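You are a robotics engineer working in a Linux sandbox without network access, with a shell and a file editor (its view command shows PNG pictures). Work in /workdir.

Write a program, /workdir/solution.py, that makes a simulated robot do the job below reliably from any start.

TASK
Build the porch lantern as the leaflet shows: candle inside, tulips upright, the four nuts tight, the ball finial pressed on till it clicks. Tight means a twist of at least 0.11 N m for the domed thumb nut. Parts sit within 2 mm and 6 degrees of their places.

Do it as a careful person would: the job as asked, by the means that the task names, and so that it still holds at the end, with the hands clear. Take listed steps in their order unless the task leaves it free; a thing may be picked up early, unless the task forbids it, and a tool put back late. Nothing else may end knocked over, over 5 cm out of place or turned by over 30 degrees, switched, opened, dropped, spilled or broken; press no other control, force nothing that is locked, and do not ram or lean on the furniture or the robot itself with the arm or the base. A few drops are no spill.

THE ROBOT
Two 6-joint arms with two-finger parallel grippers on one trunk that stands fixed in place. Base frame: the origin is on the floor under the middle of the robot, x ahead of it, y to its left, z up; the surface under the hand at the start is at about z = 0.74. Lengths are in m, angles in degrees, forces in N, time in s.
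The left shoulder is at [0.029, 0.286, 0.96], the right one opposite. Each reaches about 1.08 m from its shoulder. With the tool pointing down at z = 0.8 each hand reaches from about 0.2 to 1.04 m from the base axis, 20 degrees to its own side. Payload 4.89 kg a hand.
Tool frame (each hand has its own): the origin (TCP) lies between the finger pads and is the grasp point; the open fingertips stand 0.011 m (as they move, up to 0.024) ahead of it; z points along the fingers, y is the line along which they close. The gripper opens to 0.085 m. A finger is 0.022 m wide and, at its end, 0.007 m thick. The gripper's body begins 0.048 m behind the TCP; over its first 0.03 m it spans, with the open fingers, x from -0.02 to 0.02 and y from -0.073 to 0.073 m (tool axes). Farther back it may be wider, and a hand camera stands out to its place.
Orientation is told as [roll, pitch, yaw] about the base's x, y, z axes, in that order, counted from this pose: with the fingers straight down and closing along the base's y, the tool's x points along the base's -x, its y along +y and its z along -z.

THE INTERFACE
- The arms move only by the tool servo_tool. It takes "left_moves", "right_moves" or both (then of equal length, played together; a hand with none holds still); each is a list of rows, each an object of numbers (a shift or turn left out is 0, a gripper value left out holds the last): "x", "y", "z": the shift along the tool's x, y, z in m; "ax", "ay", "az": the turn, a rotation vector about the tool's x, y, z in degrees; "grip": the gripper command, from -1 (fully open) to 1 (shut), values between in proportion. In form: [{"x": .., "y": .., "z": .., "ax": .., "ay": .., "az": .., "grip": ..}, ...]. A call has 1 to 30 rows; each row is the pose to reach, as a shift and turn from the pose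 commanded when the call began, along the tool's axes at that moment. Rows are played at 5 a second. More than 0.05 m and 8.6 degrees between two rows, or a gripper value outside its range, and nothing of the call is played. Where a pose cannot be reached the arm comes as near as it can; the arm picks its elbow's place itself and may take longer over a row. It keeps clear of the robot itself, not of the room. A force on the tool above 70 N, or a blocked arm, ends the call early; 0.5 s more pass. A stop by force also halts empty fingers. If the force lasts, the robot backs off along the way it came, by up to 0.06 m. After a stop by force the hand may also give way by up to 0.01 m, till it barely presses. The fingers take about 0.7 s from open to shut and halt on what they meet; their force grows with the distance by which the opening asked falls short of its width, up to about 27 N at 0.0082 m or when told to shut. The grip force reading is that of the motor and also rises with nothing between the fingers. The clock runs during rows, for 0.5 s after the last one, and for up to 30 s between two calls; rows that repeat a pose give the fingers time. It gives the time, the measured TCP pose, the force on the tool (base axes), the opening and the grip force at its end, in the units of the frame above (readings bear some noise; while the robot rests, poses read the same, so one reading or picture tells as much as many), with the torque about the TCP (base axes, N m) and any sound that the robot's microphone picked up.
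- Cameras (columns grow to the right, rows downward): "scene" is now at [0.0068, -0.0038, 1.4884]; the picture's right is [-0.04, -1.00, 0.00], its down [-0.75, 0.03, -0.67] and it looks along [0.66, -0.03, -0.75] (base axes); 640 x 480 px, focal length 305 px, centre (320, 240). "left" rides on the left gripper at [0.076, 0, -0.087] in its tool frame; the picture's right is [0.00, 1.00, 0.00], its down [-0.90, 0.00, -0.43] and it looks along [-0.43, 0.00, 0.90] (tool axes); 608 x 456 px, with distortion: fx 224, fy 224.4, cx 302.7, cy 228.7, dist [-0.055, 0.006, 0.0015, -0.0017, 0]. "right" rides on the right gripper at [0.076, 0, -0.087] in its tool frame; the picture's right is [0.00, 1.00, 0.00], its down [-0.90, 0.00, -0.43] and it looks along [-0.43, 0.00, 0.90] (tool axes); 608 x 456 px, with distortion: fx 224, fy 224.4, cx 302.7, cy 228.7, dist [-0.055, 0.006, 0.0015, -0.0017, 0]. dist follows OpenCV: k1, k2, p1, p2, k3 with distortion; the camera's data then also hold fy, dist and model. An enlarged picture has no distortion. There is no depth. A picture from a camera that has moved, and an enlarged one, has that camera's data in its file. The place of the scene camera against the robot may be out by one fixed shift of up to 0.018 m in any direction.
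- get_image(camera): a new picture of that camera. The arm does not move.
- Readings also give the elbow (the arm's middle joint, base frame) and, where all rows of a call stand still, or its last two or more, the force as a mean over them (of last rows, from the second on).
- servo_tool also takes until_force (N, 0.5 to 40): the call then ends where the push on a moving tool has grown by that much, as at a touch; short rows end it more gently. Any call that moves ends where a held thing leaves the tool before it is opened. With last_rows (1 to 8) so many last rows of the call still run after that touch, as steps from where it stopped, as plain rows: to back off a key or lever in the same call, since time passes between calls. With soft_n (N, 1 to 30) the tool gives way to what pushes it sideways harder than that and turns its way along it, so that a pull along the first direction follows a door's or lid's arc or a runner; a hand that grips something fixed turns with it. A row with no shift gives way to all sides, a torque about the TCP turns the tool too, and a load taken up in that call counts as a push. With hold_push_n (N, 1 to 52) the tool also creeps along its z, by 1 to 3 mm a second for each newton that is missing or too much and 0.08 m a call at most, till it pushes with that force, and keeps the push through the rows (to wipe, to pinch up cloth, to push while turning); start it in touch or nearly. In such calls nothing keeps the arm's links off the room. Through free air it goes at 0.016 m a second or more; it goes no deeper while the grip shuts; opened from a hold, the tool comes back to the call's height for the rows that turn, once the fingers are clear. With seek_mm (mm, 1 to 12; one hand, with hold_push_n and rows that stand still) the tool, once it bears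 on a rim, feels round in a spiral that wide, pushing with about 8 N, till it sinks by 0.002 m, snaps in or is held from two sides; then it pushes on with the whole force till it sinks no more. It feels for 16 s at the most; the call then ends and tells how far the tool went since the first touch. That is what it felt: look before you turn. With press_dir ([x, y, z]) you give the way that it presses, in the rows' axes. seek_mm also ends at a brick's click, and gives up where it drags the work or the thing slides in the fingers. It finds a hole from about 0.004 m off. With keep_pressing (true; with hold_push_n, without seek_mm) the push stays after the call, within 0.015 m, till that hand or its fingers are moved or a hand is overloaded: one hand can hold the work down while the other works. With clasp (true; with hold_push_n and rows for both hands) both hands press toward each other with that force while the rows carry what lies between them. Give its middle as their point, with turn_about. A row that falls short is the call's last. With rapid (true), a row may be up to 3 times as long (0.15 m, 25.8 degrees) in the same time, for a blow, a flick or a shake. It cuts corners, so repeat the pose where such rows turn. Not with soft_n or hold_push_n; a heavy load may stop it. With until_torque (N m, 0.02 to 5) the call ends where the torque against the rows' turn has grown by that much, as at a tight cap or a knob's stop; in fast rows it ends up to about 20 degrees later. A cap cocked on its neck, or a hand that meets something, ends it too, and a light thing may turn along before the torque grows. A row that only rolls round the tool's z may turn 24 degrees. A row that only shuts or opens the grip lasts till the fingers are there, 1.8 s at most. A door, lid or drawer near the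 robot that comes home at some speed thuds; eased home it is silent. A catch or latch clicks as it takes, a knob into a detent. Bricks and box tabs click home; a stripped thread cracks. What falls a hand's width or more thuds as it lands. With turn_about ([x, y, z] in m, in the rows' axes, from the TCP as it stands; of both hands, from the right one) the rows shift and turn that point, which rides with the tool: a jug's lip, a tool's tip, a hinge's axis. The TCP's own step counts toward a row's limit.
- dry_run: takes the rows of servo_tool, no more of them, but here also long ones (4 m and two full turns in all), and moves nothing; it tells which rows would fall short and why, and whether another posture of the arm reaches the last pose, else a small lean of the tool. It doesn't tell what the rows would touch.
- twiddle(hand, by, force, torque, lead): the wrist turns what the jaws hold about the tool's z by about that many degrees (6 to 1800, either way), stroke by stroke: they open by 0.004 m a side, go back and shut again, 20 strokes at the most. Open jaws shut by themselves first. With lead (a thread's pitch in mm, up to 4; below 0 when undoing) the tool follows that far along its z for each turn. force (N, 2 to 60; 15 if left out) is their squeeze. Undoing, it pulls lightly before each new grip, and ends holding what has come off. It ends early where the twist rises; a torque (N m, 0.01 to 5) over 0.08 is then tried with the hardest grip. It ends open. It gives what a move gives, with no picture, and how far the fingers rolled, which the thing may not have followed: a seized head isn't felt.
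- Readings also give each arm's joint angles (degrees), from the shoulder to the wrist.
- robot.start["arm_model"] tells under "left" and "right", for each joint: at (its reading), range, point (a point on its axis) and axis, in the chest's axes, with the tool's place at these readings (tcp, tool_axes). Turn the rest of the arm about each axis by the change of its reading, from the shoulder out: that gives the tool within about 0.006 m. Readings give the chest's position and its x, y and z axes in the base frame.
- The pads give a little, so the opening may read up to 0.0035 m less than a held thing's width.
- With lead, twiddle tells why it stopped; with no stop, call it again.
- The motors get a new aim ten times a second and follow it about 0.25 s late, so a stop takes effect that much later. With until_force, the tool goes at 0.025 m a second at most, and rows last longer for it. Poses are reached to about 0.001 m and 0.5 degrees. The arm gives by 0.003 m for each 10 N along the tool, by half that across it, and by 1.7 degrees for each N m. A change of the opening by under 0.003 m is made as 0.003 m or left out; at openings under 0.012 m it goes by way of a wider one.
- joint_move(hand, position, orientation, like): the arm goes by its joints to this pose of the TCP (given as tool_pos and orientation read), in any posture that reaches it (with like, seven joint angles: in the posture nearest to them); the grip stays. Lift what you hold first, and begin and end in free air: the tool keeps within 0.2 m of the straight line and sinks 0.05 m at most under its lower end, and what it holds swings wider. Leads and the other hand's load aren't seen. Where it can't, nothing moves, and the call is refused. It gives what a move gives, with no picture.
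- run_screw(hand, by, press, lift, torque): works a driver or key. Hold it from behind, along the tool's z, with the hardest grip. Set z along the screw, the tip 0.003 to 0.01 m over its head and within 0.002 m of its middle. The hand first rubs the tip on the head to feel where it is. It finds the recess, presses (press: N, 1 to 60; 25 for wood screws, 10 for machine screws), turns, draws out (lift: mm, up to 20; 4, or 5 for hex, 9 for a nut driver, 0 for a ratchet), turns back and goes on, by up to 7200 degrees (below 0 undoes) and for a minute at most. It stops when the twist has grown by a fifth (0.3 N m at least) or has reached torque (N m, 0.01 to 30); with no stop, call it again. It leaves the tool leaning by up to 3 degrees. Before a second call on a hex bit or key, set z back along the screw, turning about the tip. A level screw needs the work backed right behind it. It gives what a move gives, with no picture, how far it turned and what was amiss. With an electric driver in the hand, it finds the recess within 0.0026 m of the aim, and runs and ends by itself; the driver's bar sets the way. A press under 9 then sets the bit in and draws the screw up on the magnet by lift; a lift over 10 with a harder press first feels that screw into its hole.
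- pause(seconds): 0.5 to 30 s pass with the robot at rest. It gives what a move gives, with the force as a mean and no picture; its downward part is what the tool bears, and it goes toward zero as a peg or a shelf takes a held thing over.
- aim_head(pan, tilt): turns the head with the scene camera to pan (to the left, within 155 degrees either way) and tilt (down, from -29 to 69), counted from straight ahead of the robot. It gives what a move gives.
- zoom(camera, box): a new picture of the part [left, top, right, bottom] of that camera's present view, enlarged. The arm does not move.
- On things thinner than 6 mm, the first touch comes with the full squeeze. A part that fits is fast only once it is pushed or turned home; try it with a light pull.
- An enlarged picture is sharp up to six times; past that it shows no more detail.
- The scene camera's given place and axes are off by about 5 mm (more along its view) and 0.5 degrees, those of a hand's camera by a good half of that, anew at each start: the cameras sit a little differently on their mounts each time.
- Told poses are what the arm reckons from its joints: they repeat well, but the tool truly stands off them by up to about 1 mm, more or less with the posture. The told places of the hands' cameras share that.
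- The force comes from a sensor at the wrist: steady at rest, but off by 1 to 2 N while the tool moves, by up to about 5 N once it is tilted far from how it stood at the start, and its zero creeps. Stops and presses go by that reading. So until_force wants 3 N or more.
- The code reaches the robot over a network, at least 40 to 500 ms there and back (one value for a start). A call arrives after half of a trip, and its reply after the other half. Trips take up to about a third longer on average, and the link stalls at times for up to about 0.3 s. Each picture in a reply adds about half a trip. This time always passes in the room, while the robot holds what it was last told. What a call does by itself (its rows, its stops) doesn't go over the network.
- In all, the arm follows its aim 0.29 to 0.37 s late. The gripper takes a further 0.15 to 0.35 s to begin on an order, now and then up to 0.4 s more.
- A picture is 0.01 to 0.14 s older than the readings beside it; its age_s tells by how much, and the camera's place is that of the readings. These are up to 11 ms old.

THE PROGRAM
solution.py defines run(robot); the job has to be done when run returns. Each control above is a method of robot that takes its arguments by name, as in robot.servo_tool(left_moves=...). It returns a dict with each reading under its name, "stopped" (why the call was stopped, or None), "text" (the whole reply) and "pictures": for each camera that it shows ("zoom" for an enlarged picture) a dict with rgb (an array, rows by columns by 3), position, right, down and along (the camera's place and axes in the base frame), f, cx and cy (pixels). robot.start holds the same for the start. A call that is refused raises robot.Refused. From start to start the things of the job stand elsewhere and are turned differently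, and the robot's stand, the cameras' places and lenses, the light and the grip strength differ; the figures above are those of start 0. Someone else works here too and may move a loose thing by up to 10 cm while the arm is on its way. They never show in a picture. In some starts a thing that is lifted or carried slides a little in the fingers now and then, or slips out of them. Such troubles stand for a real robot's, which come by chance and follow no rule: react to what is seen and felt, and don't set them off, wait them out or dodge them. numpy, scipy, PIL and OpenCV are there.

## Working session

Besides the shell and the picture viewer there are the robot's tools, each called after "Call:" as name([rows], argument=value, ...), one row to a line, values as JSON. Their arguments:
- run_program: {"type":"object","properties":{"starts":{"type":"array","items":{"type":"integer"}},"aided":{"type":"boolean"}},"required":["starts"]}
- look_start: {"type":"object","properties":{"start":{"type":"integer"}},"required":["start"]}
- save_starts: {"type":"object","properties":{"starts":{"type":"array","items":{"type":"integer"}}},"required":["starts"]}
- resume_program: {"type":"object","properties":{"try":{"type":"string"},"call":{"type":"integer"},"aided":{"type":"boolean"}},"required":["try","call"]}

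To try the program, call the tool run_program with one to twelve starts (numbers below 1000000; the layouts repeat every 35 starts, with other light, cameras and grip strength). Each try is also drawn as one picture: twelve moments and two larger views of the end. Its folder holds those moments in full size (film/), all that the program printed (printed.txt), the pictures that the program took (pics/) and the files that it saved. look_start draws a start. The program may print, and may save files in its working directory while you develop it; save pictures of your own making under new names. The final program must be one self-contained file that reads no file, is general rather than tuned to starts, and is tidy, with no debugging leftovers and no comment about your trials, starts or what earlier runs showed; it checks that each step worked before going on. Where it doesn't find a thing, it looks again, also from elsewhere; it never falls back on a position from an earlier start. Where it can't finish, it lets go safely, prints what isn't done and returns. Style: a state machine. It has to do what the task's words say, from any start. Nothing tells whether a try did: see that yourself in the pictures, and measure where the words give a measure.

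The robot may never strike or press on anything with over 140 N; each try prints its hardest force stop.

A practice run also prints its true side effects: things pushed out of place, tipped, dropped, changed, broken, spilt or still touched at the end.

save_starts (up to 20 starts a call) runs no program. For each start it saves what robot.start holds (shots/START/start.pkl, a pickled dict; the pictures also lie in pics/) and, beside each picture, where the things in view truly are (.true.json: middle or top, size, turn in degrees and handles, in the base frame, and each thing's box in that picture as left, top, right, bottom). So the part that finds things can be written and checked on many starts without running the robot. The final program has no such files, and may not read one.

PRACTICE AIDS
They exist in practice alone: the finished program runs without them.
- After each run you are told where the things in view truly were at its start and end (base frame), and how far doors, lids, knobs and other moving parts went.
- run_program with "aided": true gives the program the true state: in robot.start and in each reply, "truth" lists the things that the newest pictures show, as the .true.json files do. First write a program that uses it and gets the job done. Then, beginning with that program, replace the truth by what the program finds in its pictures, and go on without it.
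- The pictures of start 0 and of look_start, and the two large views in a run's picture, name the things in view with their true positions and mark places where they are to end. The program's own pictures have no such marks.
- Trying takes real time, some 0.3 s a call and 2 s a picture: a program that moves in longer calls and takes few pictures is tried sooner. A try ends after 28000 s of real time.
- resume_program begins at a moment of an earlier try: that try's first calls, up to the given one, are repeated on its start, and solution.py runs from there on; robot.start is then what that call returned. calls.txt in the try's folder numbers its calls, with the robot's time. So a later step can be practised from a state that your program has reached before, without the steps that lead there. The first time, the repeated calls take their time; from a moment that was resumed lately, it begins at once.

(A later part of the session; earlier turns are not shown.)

```bash
cd /workdir; cat src/h_job.py
```

```text
# ---------------------------------------------------------------- the job

TOUCH, FIRM = 4.0, 10.0     # N
PRESS = 32.0                # N, the most that the finial is pressed with
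PITCH = 0.8                 # of the rods' thread
TIGHT, SNUG, AMPLE = 0.11, 0.13, 0.15       # N m: the twist that a nut needs, the one aimed at, and the most that is tried
SETBACKS = 12               # that are put up with for one place of the lantern
FEELERS = np.array([(0, 0), (0, 0), (1, 0), (-1, 0), (0, 1), (0, -1), (1.8, 0), (-1.8, 0)])    # along the tool's x and y


class Job:
    """The state machine. Each state is a method that returns the next one, or None at the end."""

    def __init__(self, robot):
        self.station = Station(robot)
        self.bench = self.station.bench
        self.steps = leaflet_order()
        self.slot = self.plan = None
        self.clearings = 0      # times that a part was moved away from the lantern before its turn
        self.setbacks = 0       # troubles since a part was last fitted
        self.misses = 0         # times that the held part has missed its place
        self.hunts = 0          # searches since a part was last lost or fitted
        self.proud = 0.0        # how far over its seat the part at hand was last seen
        self.fast = False       # whether the nut at hand is tight, or the finial has clicked

    def advance(self, state):
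        try:
            return state()
        except Trouble as trouble:
            log(f"{state.__name__}: {trouble}")
            self.setbacks += 1
            if state in (self.abort, self.finish):
                return self.report
            return self.abort if self.setbacks > SETBACKS + 3 else self.recover

    @property
    def arm(self):
        return self.plan.arm

    @property
    def held(self):
        """The part in the hand, where it is now."""
        return Thing(self.arm.held.shape, self.arm.T @ self.arm.held.T)

    def survey(self):
        self.station.find_mat()
        self.station.survey()
        return self.choose

    def choose(self):
        """Picks the next place to fill, and a part that is handy for it and least needed for the others."""
        self.steps = [step for step in self.steps if step]
        if not self.steps or self.setbacks > SETBACKS:
            return self.finish
        self.slot = max(self.steps[0], key=lambda slot: (self.bench.base @ slot.T)[0, 3])
        things = [thing for thing in self.bench.loose if thing.shape is self.slot.shape]
        if self.bench.lost or not things:
            return self.hunt
        if self.clearing():
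            return self.locate
        arms, planners = self.station.arms, [Planner(self.station, thing) for thing in things]
        plans = list(filter(None, (planner.plan(arms, self.slot) for planner in planners)))
        if not plans:
            self.station.unbar()
            self.bench.lose(things[0])
            self.plan = None
            raise Trouble(f"no way to take a {self.slot.shape.name}")
        uses = {planner.thing: sum(bool(planner.fitting(arms, slot)) for slot in self.steps[0] if slot is not self.slot)
                for planner in planners}
        self.plan, self.misses = max(plans, key=lambda plan: plan.worth - 10 * uses[plan.thing]), 0
        return self.locate

    def clearing(self):
        """Plans to move a small part that the lantern would shut in as it grows; tells whether there is one."""
        for thing in self.bench.crowded() if self.slot.shape not in SMALL and self.clearings < 8 else ():
            self.plan = Planner(self.station, thing).plan(self.station.arms)
            if self.plan:
                self.clearings += 1
                return True
        return False

    def hunt(self):
        """Looks for missing parts: round where they were last seen, and then all over the bench."""
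        station, bench = self.station, self.bench
        if bench.lost:
            spot = bench.lost.pop().middle * (1, 1, 0) + bench.mat[2, 3] * Z
            views = station.overviews(spot, 190, (0, 110 * np.sign(spot[1] - bench.base[1, 3])))
            places = lambda shape: bench.around(spot, 150, step_for(shape))
        else:
            self.hunts += 1
            if self.hunts > 4:
                return self.finish
            yaw = (0, 100, -100, 50)[self.hunts - 1]
            views = [view for x, y in itertools.product((-90, 90), (-330, -110, 110, 330))
                     for view in station.overviews(apply(bench.mat, (x, y, 0)), 170, (yaw,))]
            places = lambda shape: bench.everywhere(step_for(shape), 120)
        bench.verify(views)
        for shape in KIT:
            bench.search(views, shape, places(shape), True, PLAUSIBLE if shape in SMALL or self.hunts > 2 else SURE)
        bench.lost = [thing for thing in bench.lost if bench.missing(thing.shape)]
        return self.choose

    def locate(self):
        """Measures the part with the hand that is to take it: from above, and then from just before it."""
        station, arm, thing = self.station, self.station.employ(self.arm), self.plan.thing
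        yaw = yaw_of(thing.T @ self.plan.grip.T) + 180 - yaw_of(self.bench.mat)
        views = station.peer(arm, thing, yaw)
        if views:
            station.measure(views, thing)
        plan = Planner(station, thing).plan([arm], self.slot if self.slot.shape is thing.shape else None)
        if plan is None:
            raise Trouble(f"no way to take the {thing.shape.name}")
        self.plan, take = plan, thing.T @ plan.grip.T
        note("plan", "fit" if plan.slot else "stage", desc(plan.grip.T), desc(take), plan.worth)
        arm.set_opening(plan.grip.gape)
        station.travel(arm, moved(take, z=-BACK))
        views.append(arm.look(around(thing, 10)))
        planned = thing.T
        station.measure(views, thing)
        if not thing.shape.spin:
            thing.T = pose(thing.T[:3, 3], swing(planned[:3, 2], thing.T[:3, 2]) @ planned[:3, :3])
        distance, angle = gap(take, thing.T @ plan.grip.T)
        if distance > 5 or angle > 12:
            raise Trouble(f"the {thing.shape.name} has shifted")
        return self.grasp

    def grasp(self):
        arm, thing, grip = self.arm, self.plan.thing, self.plan.grip
        take = thing.T @ grip.T
        arm.settle(moved(take, z=-BACK), 0.8)
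        if arm.play(arm.line(moved(take, z=-4), 4.5) + arm.line(take, 1.5, moved(take, z=-4)) + [take], until_force=TOUCH):
            note("met", desc(inverse(take) @ arm.T))
            if gap(arm.T, take)[0] > 2.5:
                arm.barred.append(take)
                raise Trouble(f"the fingers met something on the way to the {thing.shape.name}")
        arm.shut_on(grip.width)
        note("grasp", arm.read("grip_force"), arm.opening, grip.width, arm.force, desc(inverse(take) @ arm.T))
        self.take_over()
        return self.draw if self.plan.drawn else self.lift

    def take_over(self):
        """Makes sure that the fingers hold the part, and counts it as held from now on."""
        arm, thing = self.arm, self.plan.thing
        if not self.gripping():
            raise Trouble(f"the fingers missed the {thing.shape.name}")
        self.bench.loose.remove(thing)
        arm.taken = inverse(arm.T) @ thing.T
        arm.held = Thing(thing.shape, arm.taken)

    def draw(self):
        """Draws the gripped part along the bench, to where there is more room round it."""
        self.arm.go(shifted(self.arm.T, (self.plan.goal - self.held.T)[:3, 3] * (1, 1, 0) + 0.5 * Z), 4)
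        return self.leave

    def lift(self):
        self.arm.go(shifted(self.arm.T, 30 * Z), 10)
        self.station.measure_held(self.arm)
        if self.has_slid():
            return self.put_back
        return self.carry if self.plan.slot else self.set_down

    def put_back(self):
        """Lowers a part that has slid far down in the fingers to where it was, to take it anew."""
        arm, was = self.arm, self.plan.thing.T
        drop = self.held.T[2, 3] - was[2, 3]
        arm.play(arm.line(shifted(arm.T, -(drop + 5) * Z), 1.2), until_force=TOUCH)
        if self.held.T[2, 3] > was[2, 3] + 12:
            arm.go(shifted(arm.T, 20 * Z), 10)
            return self.carry if self.plan.slot else self.set_down
        self.plan.goal = was
        return self.leave

    def gripping(self):
        return -3.5 < self.arm.opening - self.plan.grip.width < 2.5

    def has_slid(self):
        """Whether the part has slid or swung so far in the fingers that it is worth taking it anew."""
        distance, angle = gap(inverse(self.arm.taken), self.plan.grip.T)
        return (distance > 8 or angle * self.arm.held.shape.radius > 160) and self.setbacks < SETBACKS / 2

    def planner(self):
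        """A planner for the part in the hand, and the grip that it now has."""
        return Planner(self.station, self.held), Grip(inverse(self.arm.held.T), self.plan.grip.width, self.plan.grip.gape)

    def carry(self):
        (planner, grip), slot = self.planner(), self.slot
        puts = planner.puts(self.arm, grip, spun(slot.shape, self.bench.base @ slot.T))
        if not puts:
            raise Trouble(f"no way to put the {slot.shape.name}")
        self.plan.goal = inverse(self.bench.base) @ puts[0][1]
        clear = self.bench.skyline() - (self.bench.base @ slot.T)[2, 3]
        if not self.station.try_travel(self.arm, self.over_seat(clear + 28)):
            self.station.travel(self.arm, self.over_seat(clear + 15))
        return self.align

    def over_seat(self, height):
        """The tool pose that has the held part at a height over its seat."""
        feeler = self.arm.T[:3, :2] @ FEELERS[self.misses % len(FEELERS)] * (1, 1, 0)
        return shifted(self.bench.base @ self.plan.goal, height * Z + feeler) @ inverse(self.arm.held.T)

    def height(self):
        return float(self.held.T[2, 3] - (self.bench.base @ self.slot.T)[2, 3])

    def align(self):
        """Looks at the part and its place together, until the part hangs right over it."""
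        arm, slot = self.arm, self.slot
        for _ in range(5):
            self.station.measure_both(arm, slot.T[:3, 3] + slot.entry * Z)
            if slot.shape is PANEL and self.has_slid():
                return self.set_aside
            goal, over = self.over_seat(slot.entry + 5), self.height() - slot.entry
            aside, angle = norm((self.held.T - goal @ arm.held.T)[:2, 3]), gap(arm.T, goal)[1]
            note("align", aside, angle, over)
            if over > 50:
                arm.settle(self.over_seat(self.height()), 1.5)
                arm.go(self.over_seat(slot.entry + 25), 12)
                continue
            if over < 3:
                arm.go(shifted(arm.T, (6 - over) * Z))
            arm.settle(goal, 0.4)
            if aside < 2.5 and angle < 1.5:
                return self.insert
        raise Trouble(f"the {slot.shape.name} could not be lined up")

    def lower(self, force, *stretches):
        """Lowers the held part through (height over its seat, step) till it meets a force; tells whether it did."""
        poses, start = [], self.arm.T
        for height, step in stretches:
            if self.over_seat(height)[2, 3] < start[2, 3]:
                poses += self.arm.line(self.over_seat(height), step, start)
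                start = poses[-1]
        stop = self.arm.play(poses + [start], until_force=force)
        note("lower", bool(stop), round(self.height(), 2), self.arm.force, self.arm.read("torque"))
        return bool(stop)

    def insert(self):
        """Feels the part into its place; if it lands on a rim, it goes up again to be lined up anew."""
        slot = self.slot
        self.arm.heard, self.fast, engaged = "", False, slot.entry - 12
        if engaged > 6:
            if not self.lower(TOUCH, (engaged, 1.6)) or self.height() < engaged + 6:
                for _ in range(3):
                    if self.height() > slot.sunk and self.gripping():
                        self.lower(FIRM, (5, 5.0), (-4, 1.5))
        elif self.lower(TOUCH, (-4, 1.2)) and slot.shape is NUT and slot.sunk < self.height() < slot.entry - 0.5:
            self.lower(FIRM, (-4, 1.2))
        if not self.gripping():
            return self.release
        if self.height() > slot.sunk:
            return self.missed
        return {NUT: self.run_down, FINIAL: self.press}.get(slot.shape, self.release)

    def missed(self):
        arm, slot = self.arm, self.slot
        self.misses += 1
        if self.misses % len(FEELERS) == 0:
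            raise Trouble(f"the {slot.shape.name} sticks {self.height():.1f} mm over its seat")
        arm.go(shifted(arm.T, (slot.entry + 8 - self.height()) * Z), 8)
        return self.align

    def twist(self, angle, torque, lead=0.0):
        """Turns the nut between the fingers, and tells whether it has stood the torque."""
        reply = self.arm.call("twiddle", hand=self.arm.side, by=angle, force=27, torque=torque, lead=lead)
        note("twiddle", angle, torque, reply["fingers rolled"], reply["strokes"], reply["stopped"])
        return "torque asked" in (reply["stopped"] or "")

    def run_down(self):
        """Runs the nut down its rod, until it bears on the frame."""
        self.arm.held = None
        for _ in range(4):
            if self.twist(1800, SNUG, PITCH):
                break
        return self.release

    def tighten(self):
        """Turns the nut on until the wrist feels that it is tight."""
        self.straddle(0.0)
        felt = 0.0
        for angle in (30, 90, 270, 720):
            if felt < SNUG:
                self.twist(angle, AMPLE)
                felt = max(felt, self.strain())
        log(f"the nut stands {felt:.2f} N m")
        self.fast = felt >= TIGHT
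        self.setbacks += not self.fast
        return self.release

    def strain(self):
        """Turns the nut in small steps with the hardest grip, and tells the greatest twist felt."""
        arm, felt = self.arm, []
        start, idle = arm.T, arm.read("torque")[2]
        arm.shut_on(self.plan.grip.width)
        for angle in range(3, 31, 3):
            arm.play([start @ level(0, 0, 0, angle)] * 2)
            felt.append(arm.read("torque")[2])
            if felt[-1] - idle > AMPLE:
                break
        note("strain", arm.read("grip_force"), idle, np.array(felt))
        arm.set_opening(self.plan.grip.gape)
        note("unloaded", arm.read("torque")[2])
        return max(felt) - (idle + arm.read("torque")[2]) / 2

    def ease_off(self):
        """Turns a nut that has stuck high on its rod back a little, to run it down anew."""
        self.setbacks += 1
        self.straddle(self.proud)
        self.twist(-200, 2 * AMPLE, -PITCH)
        return self.run_down

    def straddle(self, height):
        """Brings the open fingers round the nut on its rod, closing across the lantern's diagonal if they can."""
        arm, seat = self.arm, shifted(self.bench.base @ self.slot.T, height * Z)
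        grip = grips(Thing(NUT, seat), seat[2, 3], 0)[0].T
        takes = [seat @ level(0, 0, 0, yaw) @ grip for yaw in (45, 225, 135, 315)]
        for take in sorted(takes[:2], key=lambda T: gap(T, arm.T)[1]) + takes[2:]:
            solved = arm.chain.solve(take)
            if solved and abs(solved[0][5]) < 135 and self.station.try_travel(arm, shifted(take, 33 * Z)):
                self.station.find_lantern(arm, self.slot)
                take = shifted(take, (self.bench.base @ self.slot.T - seat)[:3, 3] * (1, 1, 0))
                arm.settle(shifted(take, 20 * Z), 0.4)
                if not arm.play(arm.line(take, 3.0) + [take], until_force=TOUCH):
                    return
        raise Trouble("no way to get round the nut")

    def press(self):
        """Pushes the finial on, as far as the fingers' hold on it allows."""
        self.lower(PRESS, (-6, 0.6))
        self.fast = self.arm.clicked
        return self.release

    def push_home(self):
        """Presses on the finial with the shut fingers till it clicks."""
        arm, seat = self.arm, self.bench.base @ self.slot.T
        crown = Thing(FINIAL, seat).top
        axes = swing(arm.T[:3, 2], -Z) @ arm.T[:3, :3]
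        at = lambda height: pose((*seat[:2, 3], crown + fingertip(0) + height), axes)
        arm.set_opening(0)
        self.station.travel(arm, at(22))
        arm.settle(at(14), 0.6)
        pressed = arm.play(arm.line(at(-14), 1.0), until_force=PRESS)
        note("push", pressed, arm.heard, arm.T[2, 3] - at(0)[2, 3])
        self.fast = arm.clicked or bool(pressed)
        self.setbacks += not self.fast
        arm.go(at(25), 8)
        return self.release

    def let_go(self):
        arm = self.arm
        arm.set_opening(self.plan.grip.gape)
        arm.held = None
        arm.rise(50)

    def release(self):
        self.let_go()
        return self.check

    def check(self):
        """Looks whether the part sits in its place; if it doesn't, it is taken anew."""
        bench, slot, shape = self.bench, self.slot, self.slot.shape
        best = self.station.measure_fitted(self.arm, slot)
        off = inverse(bench.base @ slot.T) @ best.T
        self.proud, in_line = off[2, 3], norm(off[:2, 3]) < 3.0 and angle_between(off[:3, 2], Z) < 5
        if best.merit < 0.3:
            bench.lose(Thing(shape, bench.base @ slot.T))
            raise Trouble(f"the {shape.name} is not in its place")
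        if shape in SMALL and in_line and self.proud < slot.sunk and not self.fast:
            if self.setbacks > SETBACKS:
                return self.finish
            return self.push_home if shape is FINIAL else self.tighten if self.proud < 2.0 else self.ease_off
        if not in_line or self.proud > 3.5:
            bench.add(shape, best.T)
            raise Trouble(f"the {shape.name} does not sit right")
        bench.fitted.append(Thing(shape, slot.T))
        self.steps[0].remove(slot)
        self.setbacks = self.hunts = 0
        self.station.unbar()
        log(f"fitted a {shape.name}")
        return self.choose

    def set_down(self):
        """Leaves the held part on a free spot of the mat, to be taken anew."""
        arm, goal = self.arm, self.plan.goal
        above = lambda height: shifted(goal, height * Z) @ inverse(arm.held.T)
        self.station.travel(arm, above(25))
        self.station.measure_held(arm)
        arm.go(above(6), 8)
        arm.play(arm.line(above(-12), 0.8), until_force=3.0)
        note("down", self.held.bottom - self.bench.mat[2, 3], arm.force)
        return self.leave

    def leave(self):
        shape = self.arm.held.shape
        self.plan.thing = self.bench.add(shape, unspun(shape, self.plan.goal))
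        self.setbacks += 0.5
        if shape is PANEL and self.setbacks < SETBACKS:
            return self.regrip
        self.let_go()
        return self.choose

    def regrip(self):
        """Takes a standing panel anew without letting it topple: the fingers part a little and slide along its faces."""
        arm, thing = self.arm, self.plan.thing
        same_side = lambda *how: [grip for grip in grips(*how) if (thing.T @ grip.T)[:3, 1] @ arm.T[:3, 1] > 0]
        self.plan = Planner(self.station, thing).fitting([arm], self.slot, same_side) or self.plan
        arm.set_opening(13)
        arm.held = None
        arm.go(thing.T @ self.plan.grip.T, 6)
        arm.shut_on(self.plan.grip.width)
        self.station.measure([arm.look(around(thing, 14))], thing)
        self.take_over()
        return self.lift

    def recover(self):
        """Brings the working hand up and clear, and looks at what has become of things."""
        station, bench = self.station, self.bench
        if not bench.surveyed:
            return self.survey
        if self.plan is None:
            return self.choose
        arm, spot = self.arm, self.plan.thing.middle
        if arm.held and self.gripping():
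            return self.retry if self.plan.slot and int(self.setbacks) % 2 and self.setbacks <= SETBACKS else self.set_aside
        if arm.held:
            spot = self.held.middle
            bench.lose(self.held)
            arm.held = None
        if arm.T[2, 3] < bench.skyline() + 40:
            arm.set_opening(max(arm.opening, self.plan.grip.gape))
            arm.play(arm.line(shifted(arm.T, (bench.skyline() + 45 - arm.T[2, 3]) * Z), 12))
        self.plan = None
        if not bench.lost:
            bench.verify(station.overviews(spot * (1, 1, 0) + bench.mat[2, 3] * Z, 190, (0,)))
        return self.choose

    def raise_load(self):
        self.arm.go(shifted(self.arm.T, max(self.bench.skyline() + 30 - self.held.bottom, 5) * Z), 8)

    def retry(self):
        """Looks round, and goes on with the part that is still in the hand."""
        self.raise_load()
        view = self.arm.look(apply(self.bench.base, rectangle(200, 200, 0)))
        view.blockers.append((self.arm.held.shape.solids, self.held.T, 2.0))
        self.bench.verify([view])
        return self.carry

    def set_aside(self):
        """Finds a spot for the part that is still in the hand."""
        self.raise_load()
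        (planner, grip), shape = self.planner(), self.arm.held.shape
        put = planner.setting_down(self.arm, grip, 0.0) or planner.setting_down(self.arm, grip, LYING.get(shape, 90.0))
        if put is None:
            raise Trouble(f"no room to set the {shape.name} down")
        self.plan.goal, self.plan.slot = put[1], None
        return self.set_down

    def abort(self):
        """Lowers whatever is still in a hand till it rests on something, and lets it go."""
        for arm in self.station.arms:
            if arm.held:
                floor = shifted(arm.T, (self.bench.mat[2, 3] - MAT_THICKNESS - Thing(arm.held.shape, arm.T @ arm.held.T).bottom) * Z)
                arm.play(arm.line(floor, 4.0), until_force=TOUCH)
                self.let_go()
        return self.finish

    def finish(self):
        for arm in self.station.arms if self.bench.mat is not None else ():
            self.station.park(arm)
        return self.report

    def report(self):
        undone = [slot.shape.name for step in self.steps for slot in step]
        log("not done: " + ", ".join(undone) if undone else "the lantern is built")


def run(robot):
    job = Job(robot)
    state = job.survey
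    while state:
        state = job.advance(state)
```

```bash
cd /workdir; cat dev/e8.py; cat dev/devlib.py | head -80; cat dev/e7.py; for s in 70 71 74; do echo == $s; cat runs/029_start$s/printed.txt | cut -c1-160 | head -70; done
```

```text
DROP=globals().get('DROP',{'holder':0,'candle':0,'post':None,'frame':0,'roof':0})
SKIP=globals().get('SKIP',('nut','finial'))
_carry=Job.carry; _slid=Job.has_slid; _finish=Job.finish
_ST={'n':{}, 'rng':None,'forced':set()}
def carry(self):
    name=self.slot.shape.name; rng=_ST['rng']; k=_ST['n'].get(name,0); _ST['n'][name]=k+1
    if name in DROP and DROP[name] is None: DROP[name]=int(rng.integers(4))
    if DROP.get(name)==k:
        arm=self.arm; travel=arm.travel
        def dropping(goal,obstacles):
            route=arm.route(goal,obstacles)
            if not route: return False
            n=int(rng.uniform(.15,.8)*(len(route)-3))+1
            arm.play(route[:n]); where=self.held.middle
            arm.play([arm.T]*3,self.plan.grip.width+10); arm.play([arm.T]*3,0)
            del arm.travel
            print('DROPPED',name,where.round()); note('DROPPED',name,where)
            raise Trouble('injected drop')
        arm.travel=dropping
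    return _carry(self)
def has_slid(self):
    import sys
    key=(sys._getframe(1).f_code.co_name,len(self.steps[0]))
    if self.arm.held.shape is PANEL and key in (('lift',4),('align',3),('align',1)) and key not in _ST['forced']:
        _ST['forced'].add(key); return True
    return _slid(self)
def finish(self):
    self.steps=[s for s in self.steps if s]
    if len(self.steps)>1:
        sh=self.steps.pop(0)[0].shape; print('GAVE UP',sh.name); KIT[sh]-=self.bench.missing(sh); self.setbacks=self.hunts=0; self.bench.lost=[]; self.plan=None
        return self.choose
    return _finish(self)
Job.carry=carry; Job.has_slid=has_slid; Job.finish=finish
_order=leaflet_order
def leaflet_order(): return [s for s in _order() if s[0].shape.name not in SKIP]
Job.clearing=lambda s:False
def run(robot):
    _ST['rng']=np.random.default_rng(int(abs(robot.start['right_tool_pos'][0])*1e4)+int(robot.start['pictures']['scene']['rgb'].sum()%1000))
    drive(robot,ckpt=globals().get('CKPT'))
import warnings; warnings.simplefilter('ignore')
import pickle,time as _time,copyreg,io,base64,zlib,traceback
_SH={s.name:s for s in (BASE,HOLDER,CANDLE,POST,PANEL,FRAME,NUT,ROOF,FINIAL,MAT,LEAFLET)}
class _P(pickle.Pickler):
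    def persistent_id(self,o):
        if isinstance(o,Shape) and _SH.get(o.name) is o: return ('shape',o.name)
        if isinstance(o,list) and o and isinstance(o[0],Solid):
            for k,v in STANDS.items():
                if v is o: return ('stand',k.name)
        if o is _ROBOT[0] and o is not None: return ('robot',)
        if isinstance(o,type) and globals().get(o.__name__) is o: return ('cls',o.__name__)
        if isinstance(o,View): return ('view',{k:(v if k!='cache' else {}) for k,v in o.__dict__.items()})
        if isinstance(o,np.ndarray) and o.dtype==np.uint8 and o.ndim==3: return ('img',cv2.imencode('.jpg',o,[1,98,cv2.IMWRITE_JPEG_SAMPLING_FACTOR,cv2.IMWRITE_JPEG_SAMPLING_FACTOR_444])[1].tobytes() if _KEEP[0] else o.shape)
class _U(pickle.Unpickler):
    def persistent_load(self,p):
        if p[0]=='shape': return _SH[p[1]]
        if p[0]=='stand': return STANDS[_SH[p[1]]]
        if p[0]=='robot': return _ROBOT[0]
        if p[0]=='cls': return globals()[p[1]]
        if p[0]=='img': return cv2.imdecode(np.frombuffer(p[1],np.uint8),1) if isinstance(p[1],bytes) else np.zeros(p[1],np.uint8)
        if p[0]=='view':
            v=View.__new__(View); v.__dict__.update(p[1]); return v
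_ROBOT=[None]; _KEEP=[True]
def dump(o,name,images=True):
    _KEEP[0]=images
    with open(name,'wb') as f: _P(f).dump(o)
def load(name): return _U(open(name,'rb') if isinstance(name,str) else io.BytesIO(name)).load()
def desc(T): return np.r_[T[:3,3],Rotation.from_matrix(T[:3,:3]).as_euler('xyz',degrees=True)].round(2)
np.set_printoptions(precision=2,suppress=True,linewidth=200)
_LOG=[]
def note(*a,lead='  .'):
    text=' '.join([lead]+[str(round(float(x),2) if isinstance(x,float) else (tuple(round(float(v),2) for v in x) if isinstance(x,tuple) else x)) for x in a])
    if _ROBOT[0] is None: print(text); return
    with open('log.txt','a') as f: f.write(text+'\n')
def log(text):
    note(text,lead='#')
    if _ROBOT[0] is not None and not text.startswith(('found','fitted','the nut stands')): print(text[:150])
_N=[0]; _KEPT=[]
def keep(views,items,others=()):
    if _ROBOT[0] is None: return
    for v in views:
        im=v.rgb[:,:,::-1].copy()
        for sh,T in items:
            for p in outline(v,sh,T,others)[1]: cv2.circle(im,(int(round(p[0]*16)),int(round(p[1]*16))),12,(255,0,255),-1,cv2.LINE_AA,4)
        cv2.imwrite(f'k{_N[0]:03d}_{items[0][0].name}.jpg',im); dump((v,items,others),f'k{_N[0]:03d}.pkl'); _N[0]+=1
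class Counting:
    def __init__(s,r): s.r=r; s.start=r.start; s.Refused=r.Refused; s.n=0; s.last={}
    def __getattr__(s,name):
        f=getattr(s.r,name)
        def g(**k):
            s.n+=1; out=f(**k); s.last=out
            extra={k:v for k,v in out.items() if not k.startswith(('left','right','chest','head','text','truth','pictures','time','stopped','fingers rolled','strokes')) and 'times' not in k}
            if extra: note('EXTRA',name,extra)
            return out
        return g
def drive(robot,until=None,ckpt=None,patch=None):
    robot=Counting(robot); _ROBOT[0]=robot
    if ckpt:
        job,name,robot.n,_N[0]=load(zlib.decompress(base64.b64decode(ckpt))); state=getattr(job,name)
        if patch: patch(job)
    else: job=Job(robot); state=job.survey
    while state:
        note(f'[{robot.n} t={job.station.readings["time"]:.0f} k{_N[0]}] {state.__name__}',job.slot.shape.name if job.slot else '',job.plan.arm.side if job.plan else '',lead='')
        if state.__name__ in('choose','align','insert','tighten','run_down','press','set_down','recover'): 
            job.station.readings.pop('pictures',None); job.station.readings.pop('truth',None)
            dump((job,state.__name__,robot.n,_N[0]),f'ck{robot.n:04d}_{state.__name__}.pkl',False)
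        if until and until(job,state): break
        try: state=job.advance(state) if hasattr(job,'advance') else state()
        except Trouble as e: log(f'TROUBLE {e}'); break
    return job
def revive(robot):
    robot=Counting(robot); _ROBOT[0]=robot
    job,name,robot.n,_N[0]=load(zlib.decompress(base64.b64decode(CKPT))); return job
def run(robot):
    drive(robot,ckpt=globals().get('CKPT'))
== 70
DROPPED holder [ 560. -261.  943.]
carry: injected drop
choose: no way to take a holder
choose: no way to take a holder
choose: no way to take a holder
choose: no way to take a holder
choose: no way to take a holder
choose: no way to take a holder
choose: no way to take a holder
choose: no way to take a holder
choose: no way to take a holder
choose: no way to take a holder
choose: no way to take a holder
choose: no way to take a holder
GAVE UP holder
DROPPED candle [564.  20. 975.]
carry: injected drop
DROPPED post [661. 137. 995.]
carry: injected drop
choose: no way to take a post
choose: no way to take a post
choose: no way to take a post
choose: no way to take a post
choose: no way to take a post
choose: no way to take a post
the nut is gone from [657.  90. 757.]
choose: no way to take a post
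choose: no way to take a post
choose: no way to take a post
choose: no way to take a post
choose: no way to take a post
choose: no way to take a post
the nut is gone from [658.  90. 757.]
choose: no way to take a post
GAVE UP post
set_aside: no room to set the panel down
the nut is gone from [657.  90. 757.]
missed: the panel sticks 115.0 mm over its seat
set_aside: no room to set the panel down
missed: the panel sticks 20.8 mm over its seat
set_aside: no room to set the panel down
missed: the panel sticks 16.7 mm over its seat
set_aside: no room to set the panel down
missed: the panel sticks 14.9 mm over its seat
set_aside: no room to set the panel down
align: the lantern is not where it was
set_aside: no room to set the panel down
missed: the panel sticks 116.3 mm over its seat
set_aside: no room to set the panel down
set_aside: no room to set the panel down
set_aside: no room to set the panel down
set_aside: no room to set the panel down
GAVE UP panel
DROPPED frame [708. 232. 944.]
carry: injected drop
align: the lantern is not where it was
set_aside: no room to set the frame down
align: the lantern is not where it was
set_aside: no room to set the frame down
align: the lantern is not where it was
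set_aside: no room to set the frame down
align: the lantern is not where it was
set_aside: no room to set the frame down
align: the lantern is not where it was
set_aside: no room to set the frame down
align: the lantern is not where it was
set_aside: no room to set the frame down
set_aside: no room to set the frame down
set_aside: no room to set the frame down
set_aside: no room to set the frame down
== 71
DROPPED holder [ 529. -231.  878.]
carry: injected drop
choose: no way to take a holder
choose: no way to take a holder
choose: no way to take a holder
choose: no way to take a holder
choose: no way to take a holder
choose: no way to take a holder
choose: no way to take a holder
choose: no way to take a holder
choose: no way to take a holder
choose: no way to take a holder
choose: no way to take a holder
choose: no way to take a holder
GAVE UP holder
DROPPED candle [548. -38. 978.]
carry: injected drop
choose: no way to take a candle
choose: no way to take a candle
choose: no way to take a candle
choose: no way to take a candle
choose: no way to take a candle
choose: no way to take a candle
choose: no way to take a candle
choose: no way to take a candle
choose: no way to take a candle
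choose: no way to take a candle
choose: no way to take a candle
choose: no way to take a candle
GAVE UP candle
DROPPED post [609. 195. 991.]
carry: injected drop
DROPPED frame [605. 133. 944.]
carry: injected drop
DROPPED roof [ 615. -230.  976.]
carry: injected drop
the lantern is built
== 74
DROPPED holder [ 606. -139.  943.]
carry: injected drop
DROPPED candle [ 464. -211.  987.]
carry: injected drop
the panel is gone from [ 463. -185.  807.]
DROPPED post [569. 155. 958.]
carry: injected drop
missed: the panel sticks 121.5 mm over its seat
missed: the panel sticks 120.7 mm over its seat
DROPPED frame [563. 270. 945.]
carry: injected drop
DROPPED roof [ 565. -348.  901.]
carry: injected drop
the lantern is built
```

```bash
cd /workdir; grep -n "set_aside" runs/029_start70/log.txt | head -4; awk '/GAVE UP post/{f=1} f' runs/029_start70/log.txt | head -5; n=$(grep -n "set_aside" runs/029_start70/log.txt | head -1 | cut -d: -f1); sed -n "$((n-25)),$((n+10))p" runs/029_start70/log.txt | cut -c1-200; ls runs/029_start70/ck* | tr '\n' ' ' | sed 's/runs\/029_start70\///g'
```

```text
796: [405 t=1174 k182] set_aside panel right
797:# set_aside: no room to set the panel down
888: [475 t=1290 k210] set_aside panel right
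889:# set_aside: no room to set the panel down
 [383 t=1128 k171] align panel right
  . held  [ 0.03 -0.08 -0.01 -0.    0.04  0.05] 0.79 0.83 41 0.79 0.8
  . lantern [ 0.35  0.4  -0.02 -0.01  0.01  0.15] 0.63 0.59 840
  . align 0.49 0.48 47.51
 [387 t=1132 k174] insert panel right
  . lower False 105.31 [-0.5  0.6  0.6] [-0.09 -0.08  0.02]
  . lower False -0.09 [-1.   2.1  9.4] [-0.17  0.02  0.02]
 [389 t=1142 k174] release panel right
 [391 t=1146 k174] check panel right
  . lantern [-0.16 -0.09 -0.06 -0.    0.01 -0.06] 0.7 0.59 502
  . fitted panel [ 0.01 -0.   -0.04 -0.1  -0.01 -0.  ] 0.97 0.83 52 0.97 0.93
# fitted a panel
 [392 t=1146 k176] choose panel right
 [392 t=1146 k176] locate panel right
  . measure panel [ 665.66 -149.47  748.82   -0.01   -0.01   90.07] 0.98 0.79 98
  . plan fit [  0.     0.   104.43 180.     0.   180.  ] [ 665.65 -149.49  853.25 -179.99    0.01  -89.93] 11.46
  . measure panel [ 665.75 -149.41  750.31   -0.4    -0.09   90.09] 0.82 0.77 167
 [396 t=1156 k178] grasp panel right
  . grasp 22.7 4.9 5.2 [-0.9  0.6  0.4] [ 0.04 -0.09 -0.27  0.1   0.19  0.09]
 [400 t=1166 k178] lift panel right
  . held  [ 0.21  0.04  0.08  0.08 -0.06 -0.12] 0.91 0.76 40 0.91 0.93
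 [402 t=1168 k179] carry panel right
 [403 t=1174 k179] align panel right
  . held  [ 0.19  0.04  0.08  0.05 -0.06 -0.03] 0.91 0.78 38 0.91 0.93
  . lantern [ 0.11 -0.19  0.15  0.   -0.    0.02] 0.68 0.69 911
 [405 t=1174 k182] set_aside panel right
# set_aside: no room to set the panel down
 [406 t=1176 k182] recover panel right
 [406 t=1176 k182] retry panel right
  . verify frame [719.75 304.74 765.74] 0.74 0.87 94
  . verify panel [ 710.25 -149.57  806.82] 0.95 0.82 94
  . verify panel [ 755.24 -149.16  806.84] 0.62 0.74 29
  . verify roof [ 634.61 -362.32  779.82] 0.0 0.0 0
  . verify finial [ 555.58 -168.54  758.72] 0.74 1.0 77
  . verify nut [604.91 345.42 756.88] 0.0 0.0 0
  . verify nut [578.54 287.86 756.85] 0.0 0.0 0
ck0046_choose.pkl ck0060_choose.pkl ck0060_recover.pkl ck0064_choose.pkl ck0064_recover.pkl ck0068_choose.pkl ck0068_recover.pkl ck0072_choose.pkl ck0072_recover.pkl ck0076_choose.pkl ck0076_recover.pkl ck0080_choose.pkl ck0080_recover.pkl ck0084_choose.pkl ck0084_recover.pkl ck0088_choose.pkl ck0088_recover.pkl ck0092_choose.pkl ck0092_recover.pkl ck0096_choose.pkl ck0096_recover.pkl ck0100_choose.pkl ck0100_recover.pkl ck0104_choose.pkl ck0104_recover.pkl ck0108_choose.pkl ck0108_recover.pkl ck0123_choose.pkl ck0123_recover.pkl ck0127_choose.pkl ck0140_set_down.pkl ck0147_choose.pkl ck0158_align.pkl ck0165_insert.pkl ck0169_choose.pkl ck0183_align.pkl ck0189_insert.pkl ck0195_choose.pkl ck0208_choose.pkl ck0208_recover.pkl ck0212_choose.pkl ck0224_align.pkl ck0227_insert.pkl ck0233_choose.pkl ck0244_align.pkl ck0249_insert.pkl ck0255_choose.pkl ck0255_recover.pkl ck0259_choose.pkl ck0259_recover.pkl ck0263_choose.pkl ck0263_recover.pkl ck0267_choose.pkl ck0267_recover.pkl ck0271_choose.pkl ck0271_recover.pkl ck0275_choose.pkl ck0275_recover.pkl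 ck0279_choose.pkl ck0300_choose.pkl ck0304_choose.pkl ck0304_recover.pkl ck0308_choose.pkl ck0308_recover.pkl ck0312_choose.pkl ck0312_recover.pkl ck0316_choose.pkl ck0316_recover.pkl ck0320_choose.pkl ck0320_recover.pkl ck0324_choose.pkl ck0324_recover.pkl ck0328_choose.pkl ck0350_choose.pkl ck0354_choose.pkl ck0354_recover.pkl ck0383_align.pkl ck0387_insert.pkl ck0392_choose.pkl ck0403_align.pkl ck0406_recover.pkl ck0409_align.pkl ck0413_insert.pkl ck0418_align.pkl ck0421_insert.pkl ck0426_align.pkl ck0433_insert.pkl ck0438_align.pkl ck0442_insert.pkl ck0447_align.pkl ck0450_insert.pkl ck0455_align.pkl ck0459_insert.pkl ck0461_align.pkl ck0466_insert.pkl ck0468_align.pkl ck0474_insert.pkl ck0475_recover.pkl ck0476_recover.pkl ck0479_align.pkl ck0484_insert.pkl ck0489_align.pkl ck0496_insert.pkl ck0501_align.pkl ck0504_insert.pkl ck0506_align.pkl ck0509_insert.pkl ck0514_align.pkl ck0517_insert.pkl ck0522_align.pkl ck0527_insert.pkl ck0529_align.pkl ck0536_insert.pkl ck0538_align.pkl ck0547_insert.pkl ck0551_recover.pkl ck0552_recover.pkl ck0555_align.pkl ck0558_insert.pkl ck0563_align.pkl ck0566_insert.pkl ck0571_align.pkl ck0574_insert.pkl ck0579_align.pkl ck0582_insert.pkl ck0587_align.pkl ck0590_insert.pkl ck0595_align.pkl ck0602_insert.pkl ck0607_align.pkl ck0610_insert.pkl ck0612_align.pkl ck0621_insert.pkl ck0625_recover.pkl ck0626_recover.pkl ck0629_align.pkl ck0632_insert.pkl ck0637_align.pkl ck0640_insert.pkl ck0645_align.pkl ck0648_insert.pkl ck0653_align.pkl ck0657_insert.pkl ck0662_align.pkl ck0665_insert.pkl ck0670_align.pkl ck0673_insert.pkl ck0678_align.pkl ck0681_insert.pkl ck0686_align.pkl ck0691_insert.pkl ck0695_recover.pkl ck0696_recover.pkl ck0699_align.pkl ck0702_insert.pkl ck0707_align.pkl ck0711_insert.pkl ck0716_align.pkl ck0721_insert.pkl ck0726_align.pkl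 ck0729_insert.pkl ck0734_align.pkl ck0740_insert.pkl ck0745_align.pkl ck0750_insert.pkl ck0755_align.pkl ck0760_insert.pkl ck0765_align.pkl ck0767_recover.pkl ck0768_recover.pkl ck0771_align.pkl ck0774_insert.pkl ck0775_recover.pkl ck0776_recover.pkl ck0777_recover.pkl ck0778_recover.pkl ck0782_choose.pkl ck0797_choose.pkl ck0797_recover.pkl ck0801_choose.pkl ck0813_align.pkl ck0816_insert.pkl ck0821_align.pkl ck0823_recover.pkl ck0824_recover.pkl ck0827_align.pkl ck0831_insert.pkl ck0836_align.pkl ck0838_recover.pkl ck0839_recover.pkl ck0842_align.pkl ck0849_insert.pkl ck0854_align.pkl ck0856_recover.pkl ck0857_recover.pkl ck0860_align.pkl ck0864_insert.pkl ck0869_align.pkl ck0871_recover.pkl ck0872_recover.pkl ck0875_align.pkl ck0878_insert.pkl ck0883_align.pkl ck0885_recover.pkl ck0886_recover.pkl ck0889_align.pkl ck0894_insert.pkl ck0899_align.pkl ck0901_recover.pkl ck0902_recover.pkl ck0903_recover.pkl ck0904_recover.pkl ck0908_choose.pkl ck0923_choose.pkl ck0923_recover.pkl ck0927_choose.pkl ck0939_align.pkl ck0941_recover.pkl ck0942_set_down.pkl ck0948_choose.pkl ck0957_recover.pkl ck0959_choose.pkl ck0963_choose.pkl ck0975_align.pkl ck0977_recover.pkl ck0978_set_down.pkl ck0984_choose.pkl ck0995_align.pkl ck0997_recover.pkl ck0998_set_down.pkl ck1004_choose.pkl ck1015_align.pkl ck1017_recover.pkl ck1020_align.pkl ck1022_recover.pkl ck1023_set_down.pkl ck1029_choose.pkl ck1041_align.pkl ck1043_recover.pkl ck1044_set_down.pkl ck1050_choose.pkl ck1061_align.pkl ck1063_recover.pkl ck1066_align.pkl ck1068_recover.pkl ck1069_set_down.pkl ck1075_choose.pkl 
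```

```bash
cd /workdir; n=$(grep -n "sticks 121.5" runs/029_start74/log.txt | head -1 | cut -d: -f1); sed -n "$((n-100)),$((n+30))p" runs/029_start74/log.txt | cut -c1-170
```

```text
  . grasp 35.0 22.0 22.2 [-0.5  0.1  0.3] [-0.08  0.25 -0.06  0.09 -0.11 -0.18]
 [240 t=623 k75] lift post left
  . held  [-0.3   0.34 -0.1   0.23 -0.03 -0.26] 0.85 0.99 77 0.85 0.86
 [242 t=625 k76] carry post left
 [243 t=630 k76] align post left
  . held  [-0.45  0.28 -0.13  0.13 -0.03 -0.03] 0.9 0.91 76 0.9 0.91
  . lantern [-0.12 -0.47 -0.07  0.01  0.   -0.07] 0.77 0.71 931
  . align 0.86 0.24 27.94
 [247 t=634 k79] insert post left
  . lower False 128.44 [-1.4 -0.2  0.3] [ 0.03 -0.19 -0.01]
  . lower False -0.36 [-1.8  2.7 12.3] [ 0.04 -0.09 -0.01]
 [250 t=646 k79] release post left
 [252 t=651 k79] check post left
  . lantern [-0.08 -0.21 -0.03  0.   -0.    0.01] 0.8 0.86 339
  . fitted post [-0.18 -0.21  0.68 -0.17  0.02 -0.12] 0.88 0.93 99 0.88 0.88
# fitted a post
 [253 t=651 k81] choose post left
 [253 t=651 k81] locate panel right
  . measure panel [ 463.89 -185.38  749.35   -3.75    0.01   90.11] 0.88 0.95 98
  . plan fit [  0.     0.   104.43 180.     0.   180.  ] [ 457.07 -185.37  853.55 -176.25   -0.01  -89.89] 13.31
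  . measure panel [ 463.95 -185.38  748.3    -3.51    0.04   90.17] 0.76 0.97 183
 [259 t=671 k83] grasp panel right
  . grasp 32.3 4.8 5.2 [ 1.4 -0.2  0.1] [-0.02  0.57  0.29  0.29 -0.04  0.07]
 [263 t=681 k83] lift panel right
  . held  [-0.21  0.36 -0.21  0.05  0.12 -0.21] 0.73 1.0 56 0.73 0.83
 [265 t=683 k84] put_back panel right
 [266 t=690 k84] leave panel right
 [266 t=690 k84] regrip panel right
  . measure panel [ 462.99 -186.01  753.06   -3.13   -0.37   91.04] 0.76 0.98 40
 [271 t=697 k85] lift panel right
  . held  [ 0.   -0.2  -0.07 -0.09  0.05  0.29] 0.8 1.0 49 0.8 0.83
 [273 t=700 k86] carry panel right
 [274 t=704 k86] align panel right
  . held  [-0.02 -0.3  -0.07 -0.07  0.07  0.31] 0.76 0.99 49 0.76 0.8
  . lantern [-0.21 -0.49  0.09  0.    0.01  0.1 ] 0.71 0.73 998
  . align 1.4 0.27 47.9
 [281 t=714 k89] insert panel right
  . lower False 105.3 [ 0.7 -0.5  0.3] [0.03 0.11 0.03]
  . lower True 4.59 [ 0.1 -0.1  1.7] [0.07 0.18 0.06]
  . lower True 4.59 [ 0.5 -0.3  2. ] [0.06 0.2  0.05]
  . lower True 4.59 [ 0.6 -0.7  1.7] [0.09 0.12 0.04]
 [285 t=727 k89] missed panel right
 [286 t=732 k89] align panel right
  . held  [ 0.01 -0.3  -0.06 -0.12  0.06  0.33] 0.71 0.99 49 0.71 0.75
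  . lantern [-0.01  0.12  0.2   0.    0.01 -0.03] 0.7 0.72 1001
  . align 0.21 0.34 7.99
 [289 t=734 k92] insert panel right
  . lower True 119.88 [ 1.  -1.1  0.9] [0.02 0.16 0.02]
 [290 t=736 k92] missed panel right
 [291 t=737 k92] align panel right
  . held  [ 0.   -0.3  -0.05 -0.15  0.02  0.35] 0.71 0.98 49 0.71 0.74
  . lantern [ 0.17 -0.13  0.09  0.    0.01  0.01] 0.71 0.72 999
  . align 1.39 0.26 7.87
 [294 t=740 k95] insert panel right
  . lower False 104.58 [ 0.8 -0.1 -0.1] [-0.01  0.12  0.03]
  . lower True 4.47 [ 0.3 -0.4  1.3] [0.09 0.06 0.04]
  . lower True 4.47 [ 0.7 -0.2  1.9] [0.08 0.15 0.05]
  . lower True 4.58 [0.2 0.1 1.9] [0.04 0.   0.03]
 [298 t=753 k95] missed panel right
 [299 t=758 k95] align panel right
  . held  [ 0.1  -0.3  -0.04 -0.14  0.19  0.34] 0.72 0.99 49 0.72 0.76
  . lantern [-0.14 -0.03  0.1  -0.    0.   -0.  ] 0.7 0.71 996
  . align 1.9 0.11 7.57
 [306 t=767 k98] insert panel right
  . lower True 120.37 [ 0.6 -0.4  1.1] [-0.08  0.11  0.04]
 [307 t=768 k98] missed panel right
 [308 t=770 k98] align panel right
  . held  [-0.05 -0.28 -0.06 -0.17  0.04  0.35] 0.73 0.99 49 0.73 0.74
  . lantern [-0.01  0.04  0.08 -0.01  0.01  0.02] 0.71 0.73 1005
  . align 2.35 0.49 8.28
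 [311 t=773 k101] insert panel right
  . lower True 119.69 [ 0.5 -0.4  1.1] [0.02 0.07 0.03]
 [312 t=774 k101] missed panel right
 [313 t=776 k101] align panel right
  . held  [-0.06 -0.25 -0.07 -0.21  0.09  0.33] 0.74 0.99 49 0.74 0.77
  . lantern [-0.12  0.25  0.14 -0.01  0.01  0.02] 0.7 0.71 1003
  . align 2.14 0.07 7.99
 [316 t=779 k104] insert panel right
  . lower True 120.19 [0.3 0.  1.4] [0.02 0.14 0.04]
 [317 t=781 k104] missed panel right
 [318 t=782 k104] align panel right
  . held  [-0.03 -0.27 -0.06 -0.15  0.1   0.31] 0.74 0.99 49 0.74 0.79
  . lantern [ 0.07  0.05  0.14 -0.01  0.01 -0.03] 0.71 0.72 1003
  . align 1.78 0.12 8.19
 [325 t=791 k107] insert panel right
  . lower False 105.09 [ 0.3 -0.5  0.3] [0.05 0.06 0.04]
  . lower True 4.38 [0.3 0.1 1.1] [-0.02  0.18  0.07]
  . lower True 4.49 [0.3 0.6 1.8] [0.16 0.13 0.06]
  . lower True 4.49 [0.2 0.6 1.8] [0.09 0.12 0.07]
 [329 t=804 k107] missed panel right
 [330 t=809 k107] align panel right
  . held  [-0.01 -0.25 -0.05 -0.16  0.1   0.29] 0.75 0.99 48 0.75 0.79
  . lantern [ 0.12 -0.13  0.09  0.    0.01 -0.05] 0.71 0.72 999
  . align 3.81 0.29 7.78
  . held  [ 0.03 -0.31 -0.05 -0.15  0.    0.36] 0.72 0.98 49 0.72 0.74
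  . lantern [-0.11 -0.22  0.06  0.    0.01  0.  ] 0.72 0.73 998
  . align 0.89 0.33 4.56
 [337 t=816 k113] insert panel right
  . lower True 121.48 [ 0.2 -0.2  1. ] [0.03 0.03 0.03]
 [338 t=818 k113] missed panel right
# missed: the panel sticks 121.5 mm over its seat
 [338 t=818 k113] recover panel right
 [338 t=818 k113] retry panel right
  . verify frame [562.87 270.1  765.72] 0.0 0.0 0
  . verify panel [ 508.55 -184.92  806.8 ] 0.6 0.97 84
  . verify panel [ 553.58 -184.91  806.8 ] 0.86 0.99 60
  . verify panel [ 598.42 -184.94  806.8 ] 0.88 0.98 81
  . verify roof [ 564.71 -348.68  779.89] 0.0 0.0 0
  . verify finial [434.14 -97.7  758.73] 0.76 1.0 75
  . verify nut [388.22 287.67 756.88] 0.0 0.0 0
  . verify nut [426.55 203.86 756.87] 0.0 0.0 0
  . verify nut [383.05  46.84 756.75] 0.73 1.0 89
  . verify nut [614.39  62.33 758.42] 0.0 0.0 0
  . lantern [ 0.24 -0.1   0.05  0.    0.    0.  ] 0.74 0.72 602
 [340 t=820 k114] carry panel right
 [341 t=823 k114] align panel right
  . held  [ 0.01 -0.28 -0.06 -0.12  0.02  0.31] 0.76 1.0 49 0.76 0.8
  . lantern [-0.29 -0.05  0.1   0.    0.02  0.02] 0.71 0.73 1011
  . align 0.74 0.22 47.29
 [344 t=826 k117] insert panel right
  . lower False 105.48 [ 0.9 -0.4  0.3] [0.02 0.12 0.04]
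  . lower True 4.27 [ 0.1 -0.4  1.6] [-0.01  0.05  0.03]
  . lower True 4.37 [ 0.3 -0.4  1. ] [0.04 0.03 0.03]
  . lower True 4.37 [ 0.5 -0.5  1.2] [0.03 0.07 0.04]
 [348 t=839 k117] missed panel right
 [349 t=844 k117] align panel right
  . held  [-0.06 -0.24 -0.06 -0.23  0.06  0.34] 0.73 0.99 49 0.73 0.75
  . lantern [ 0.26  0.75  0.07 -0.01  0.01  0.38] 0.7 0.72 1001
  . align 1.18 0.49 7.69
 [352 t=846 k120] insert panel right
  . lower True 120.08 [ 0.1 -0.3  0.8] [0.   0.1  0.02]
```

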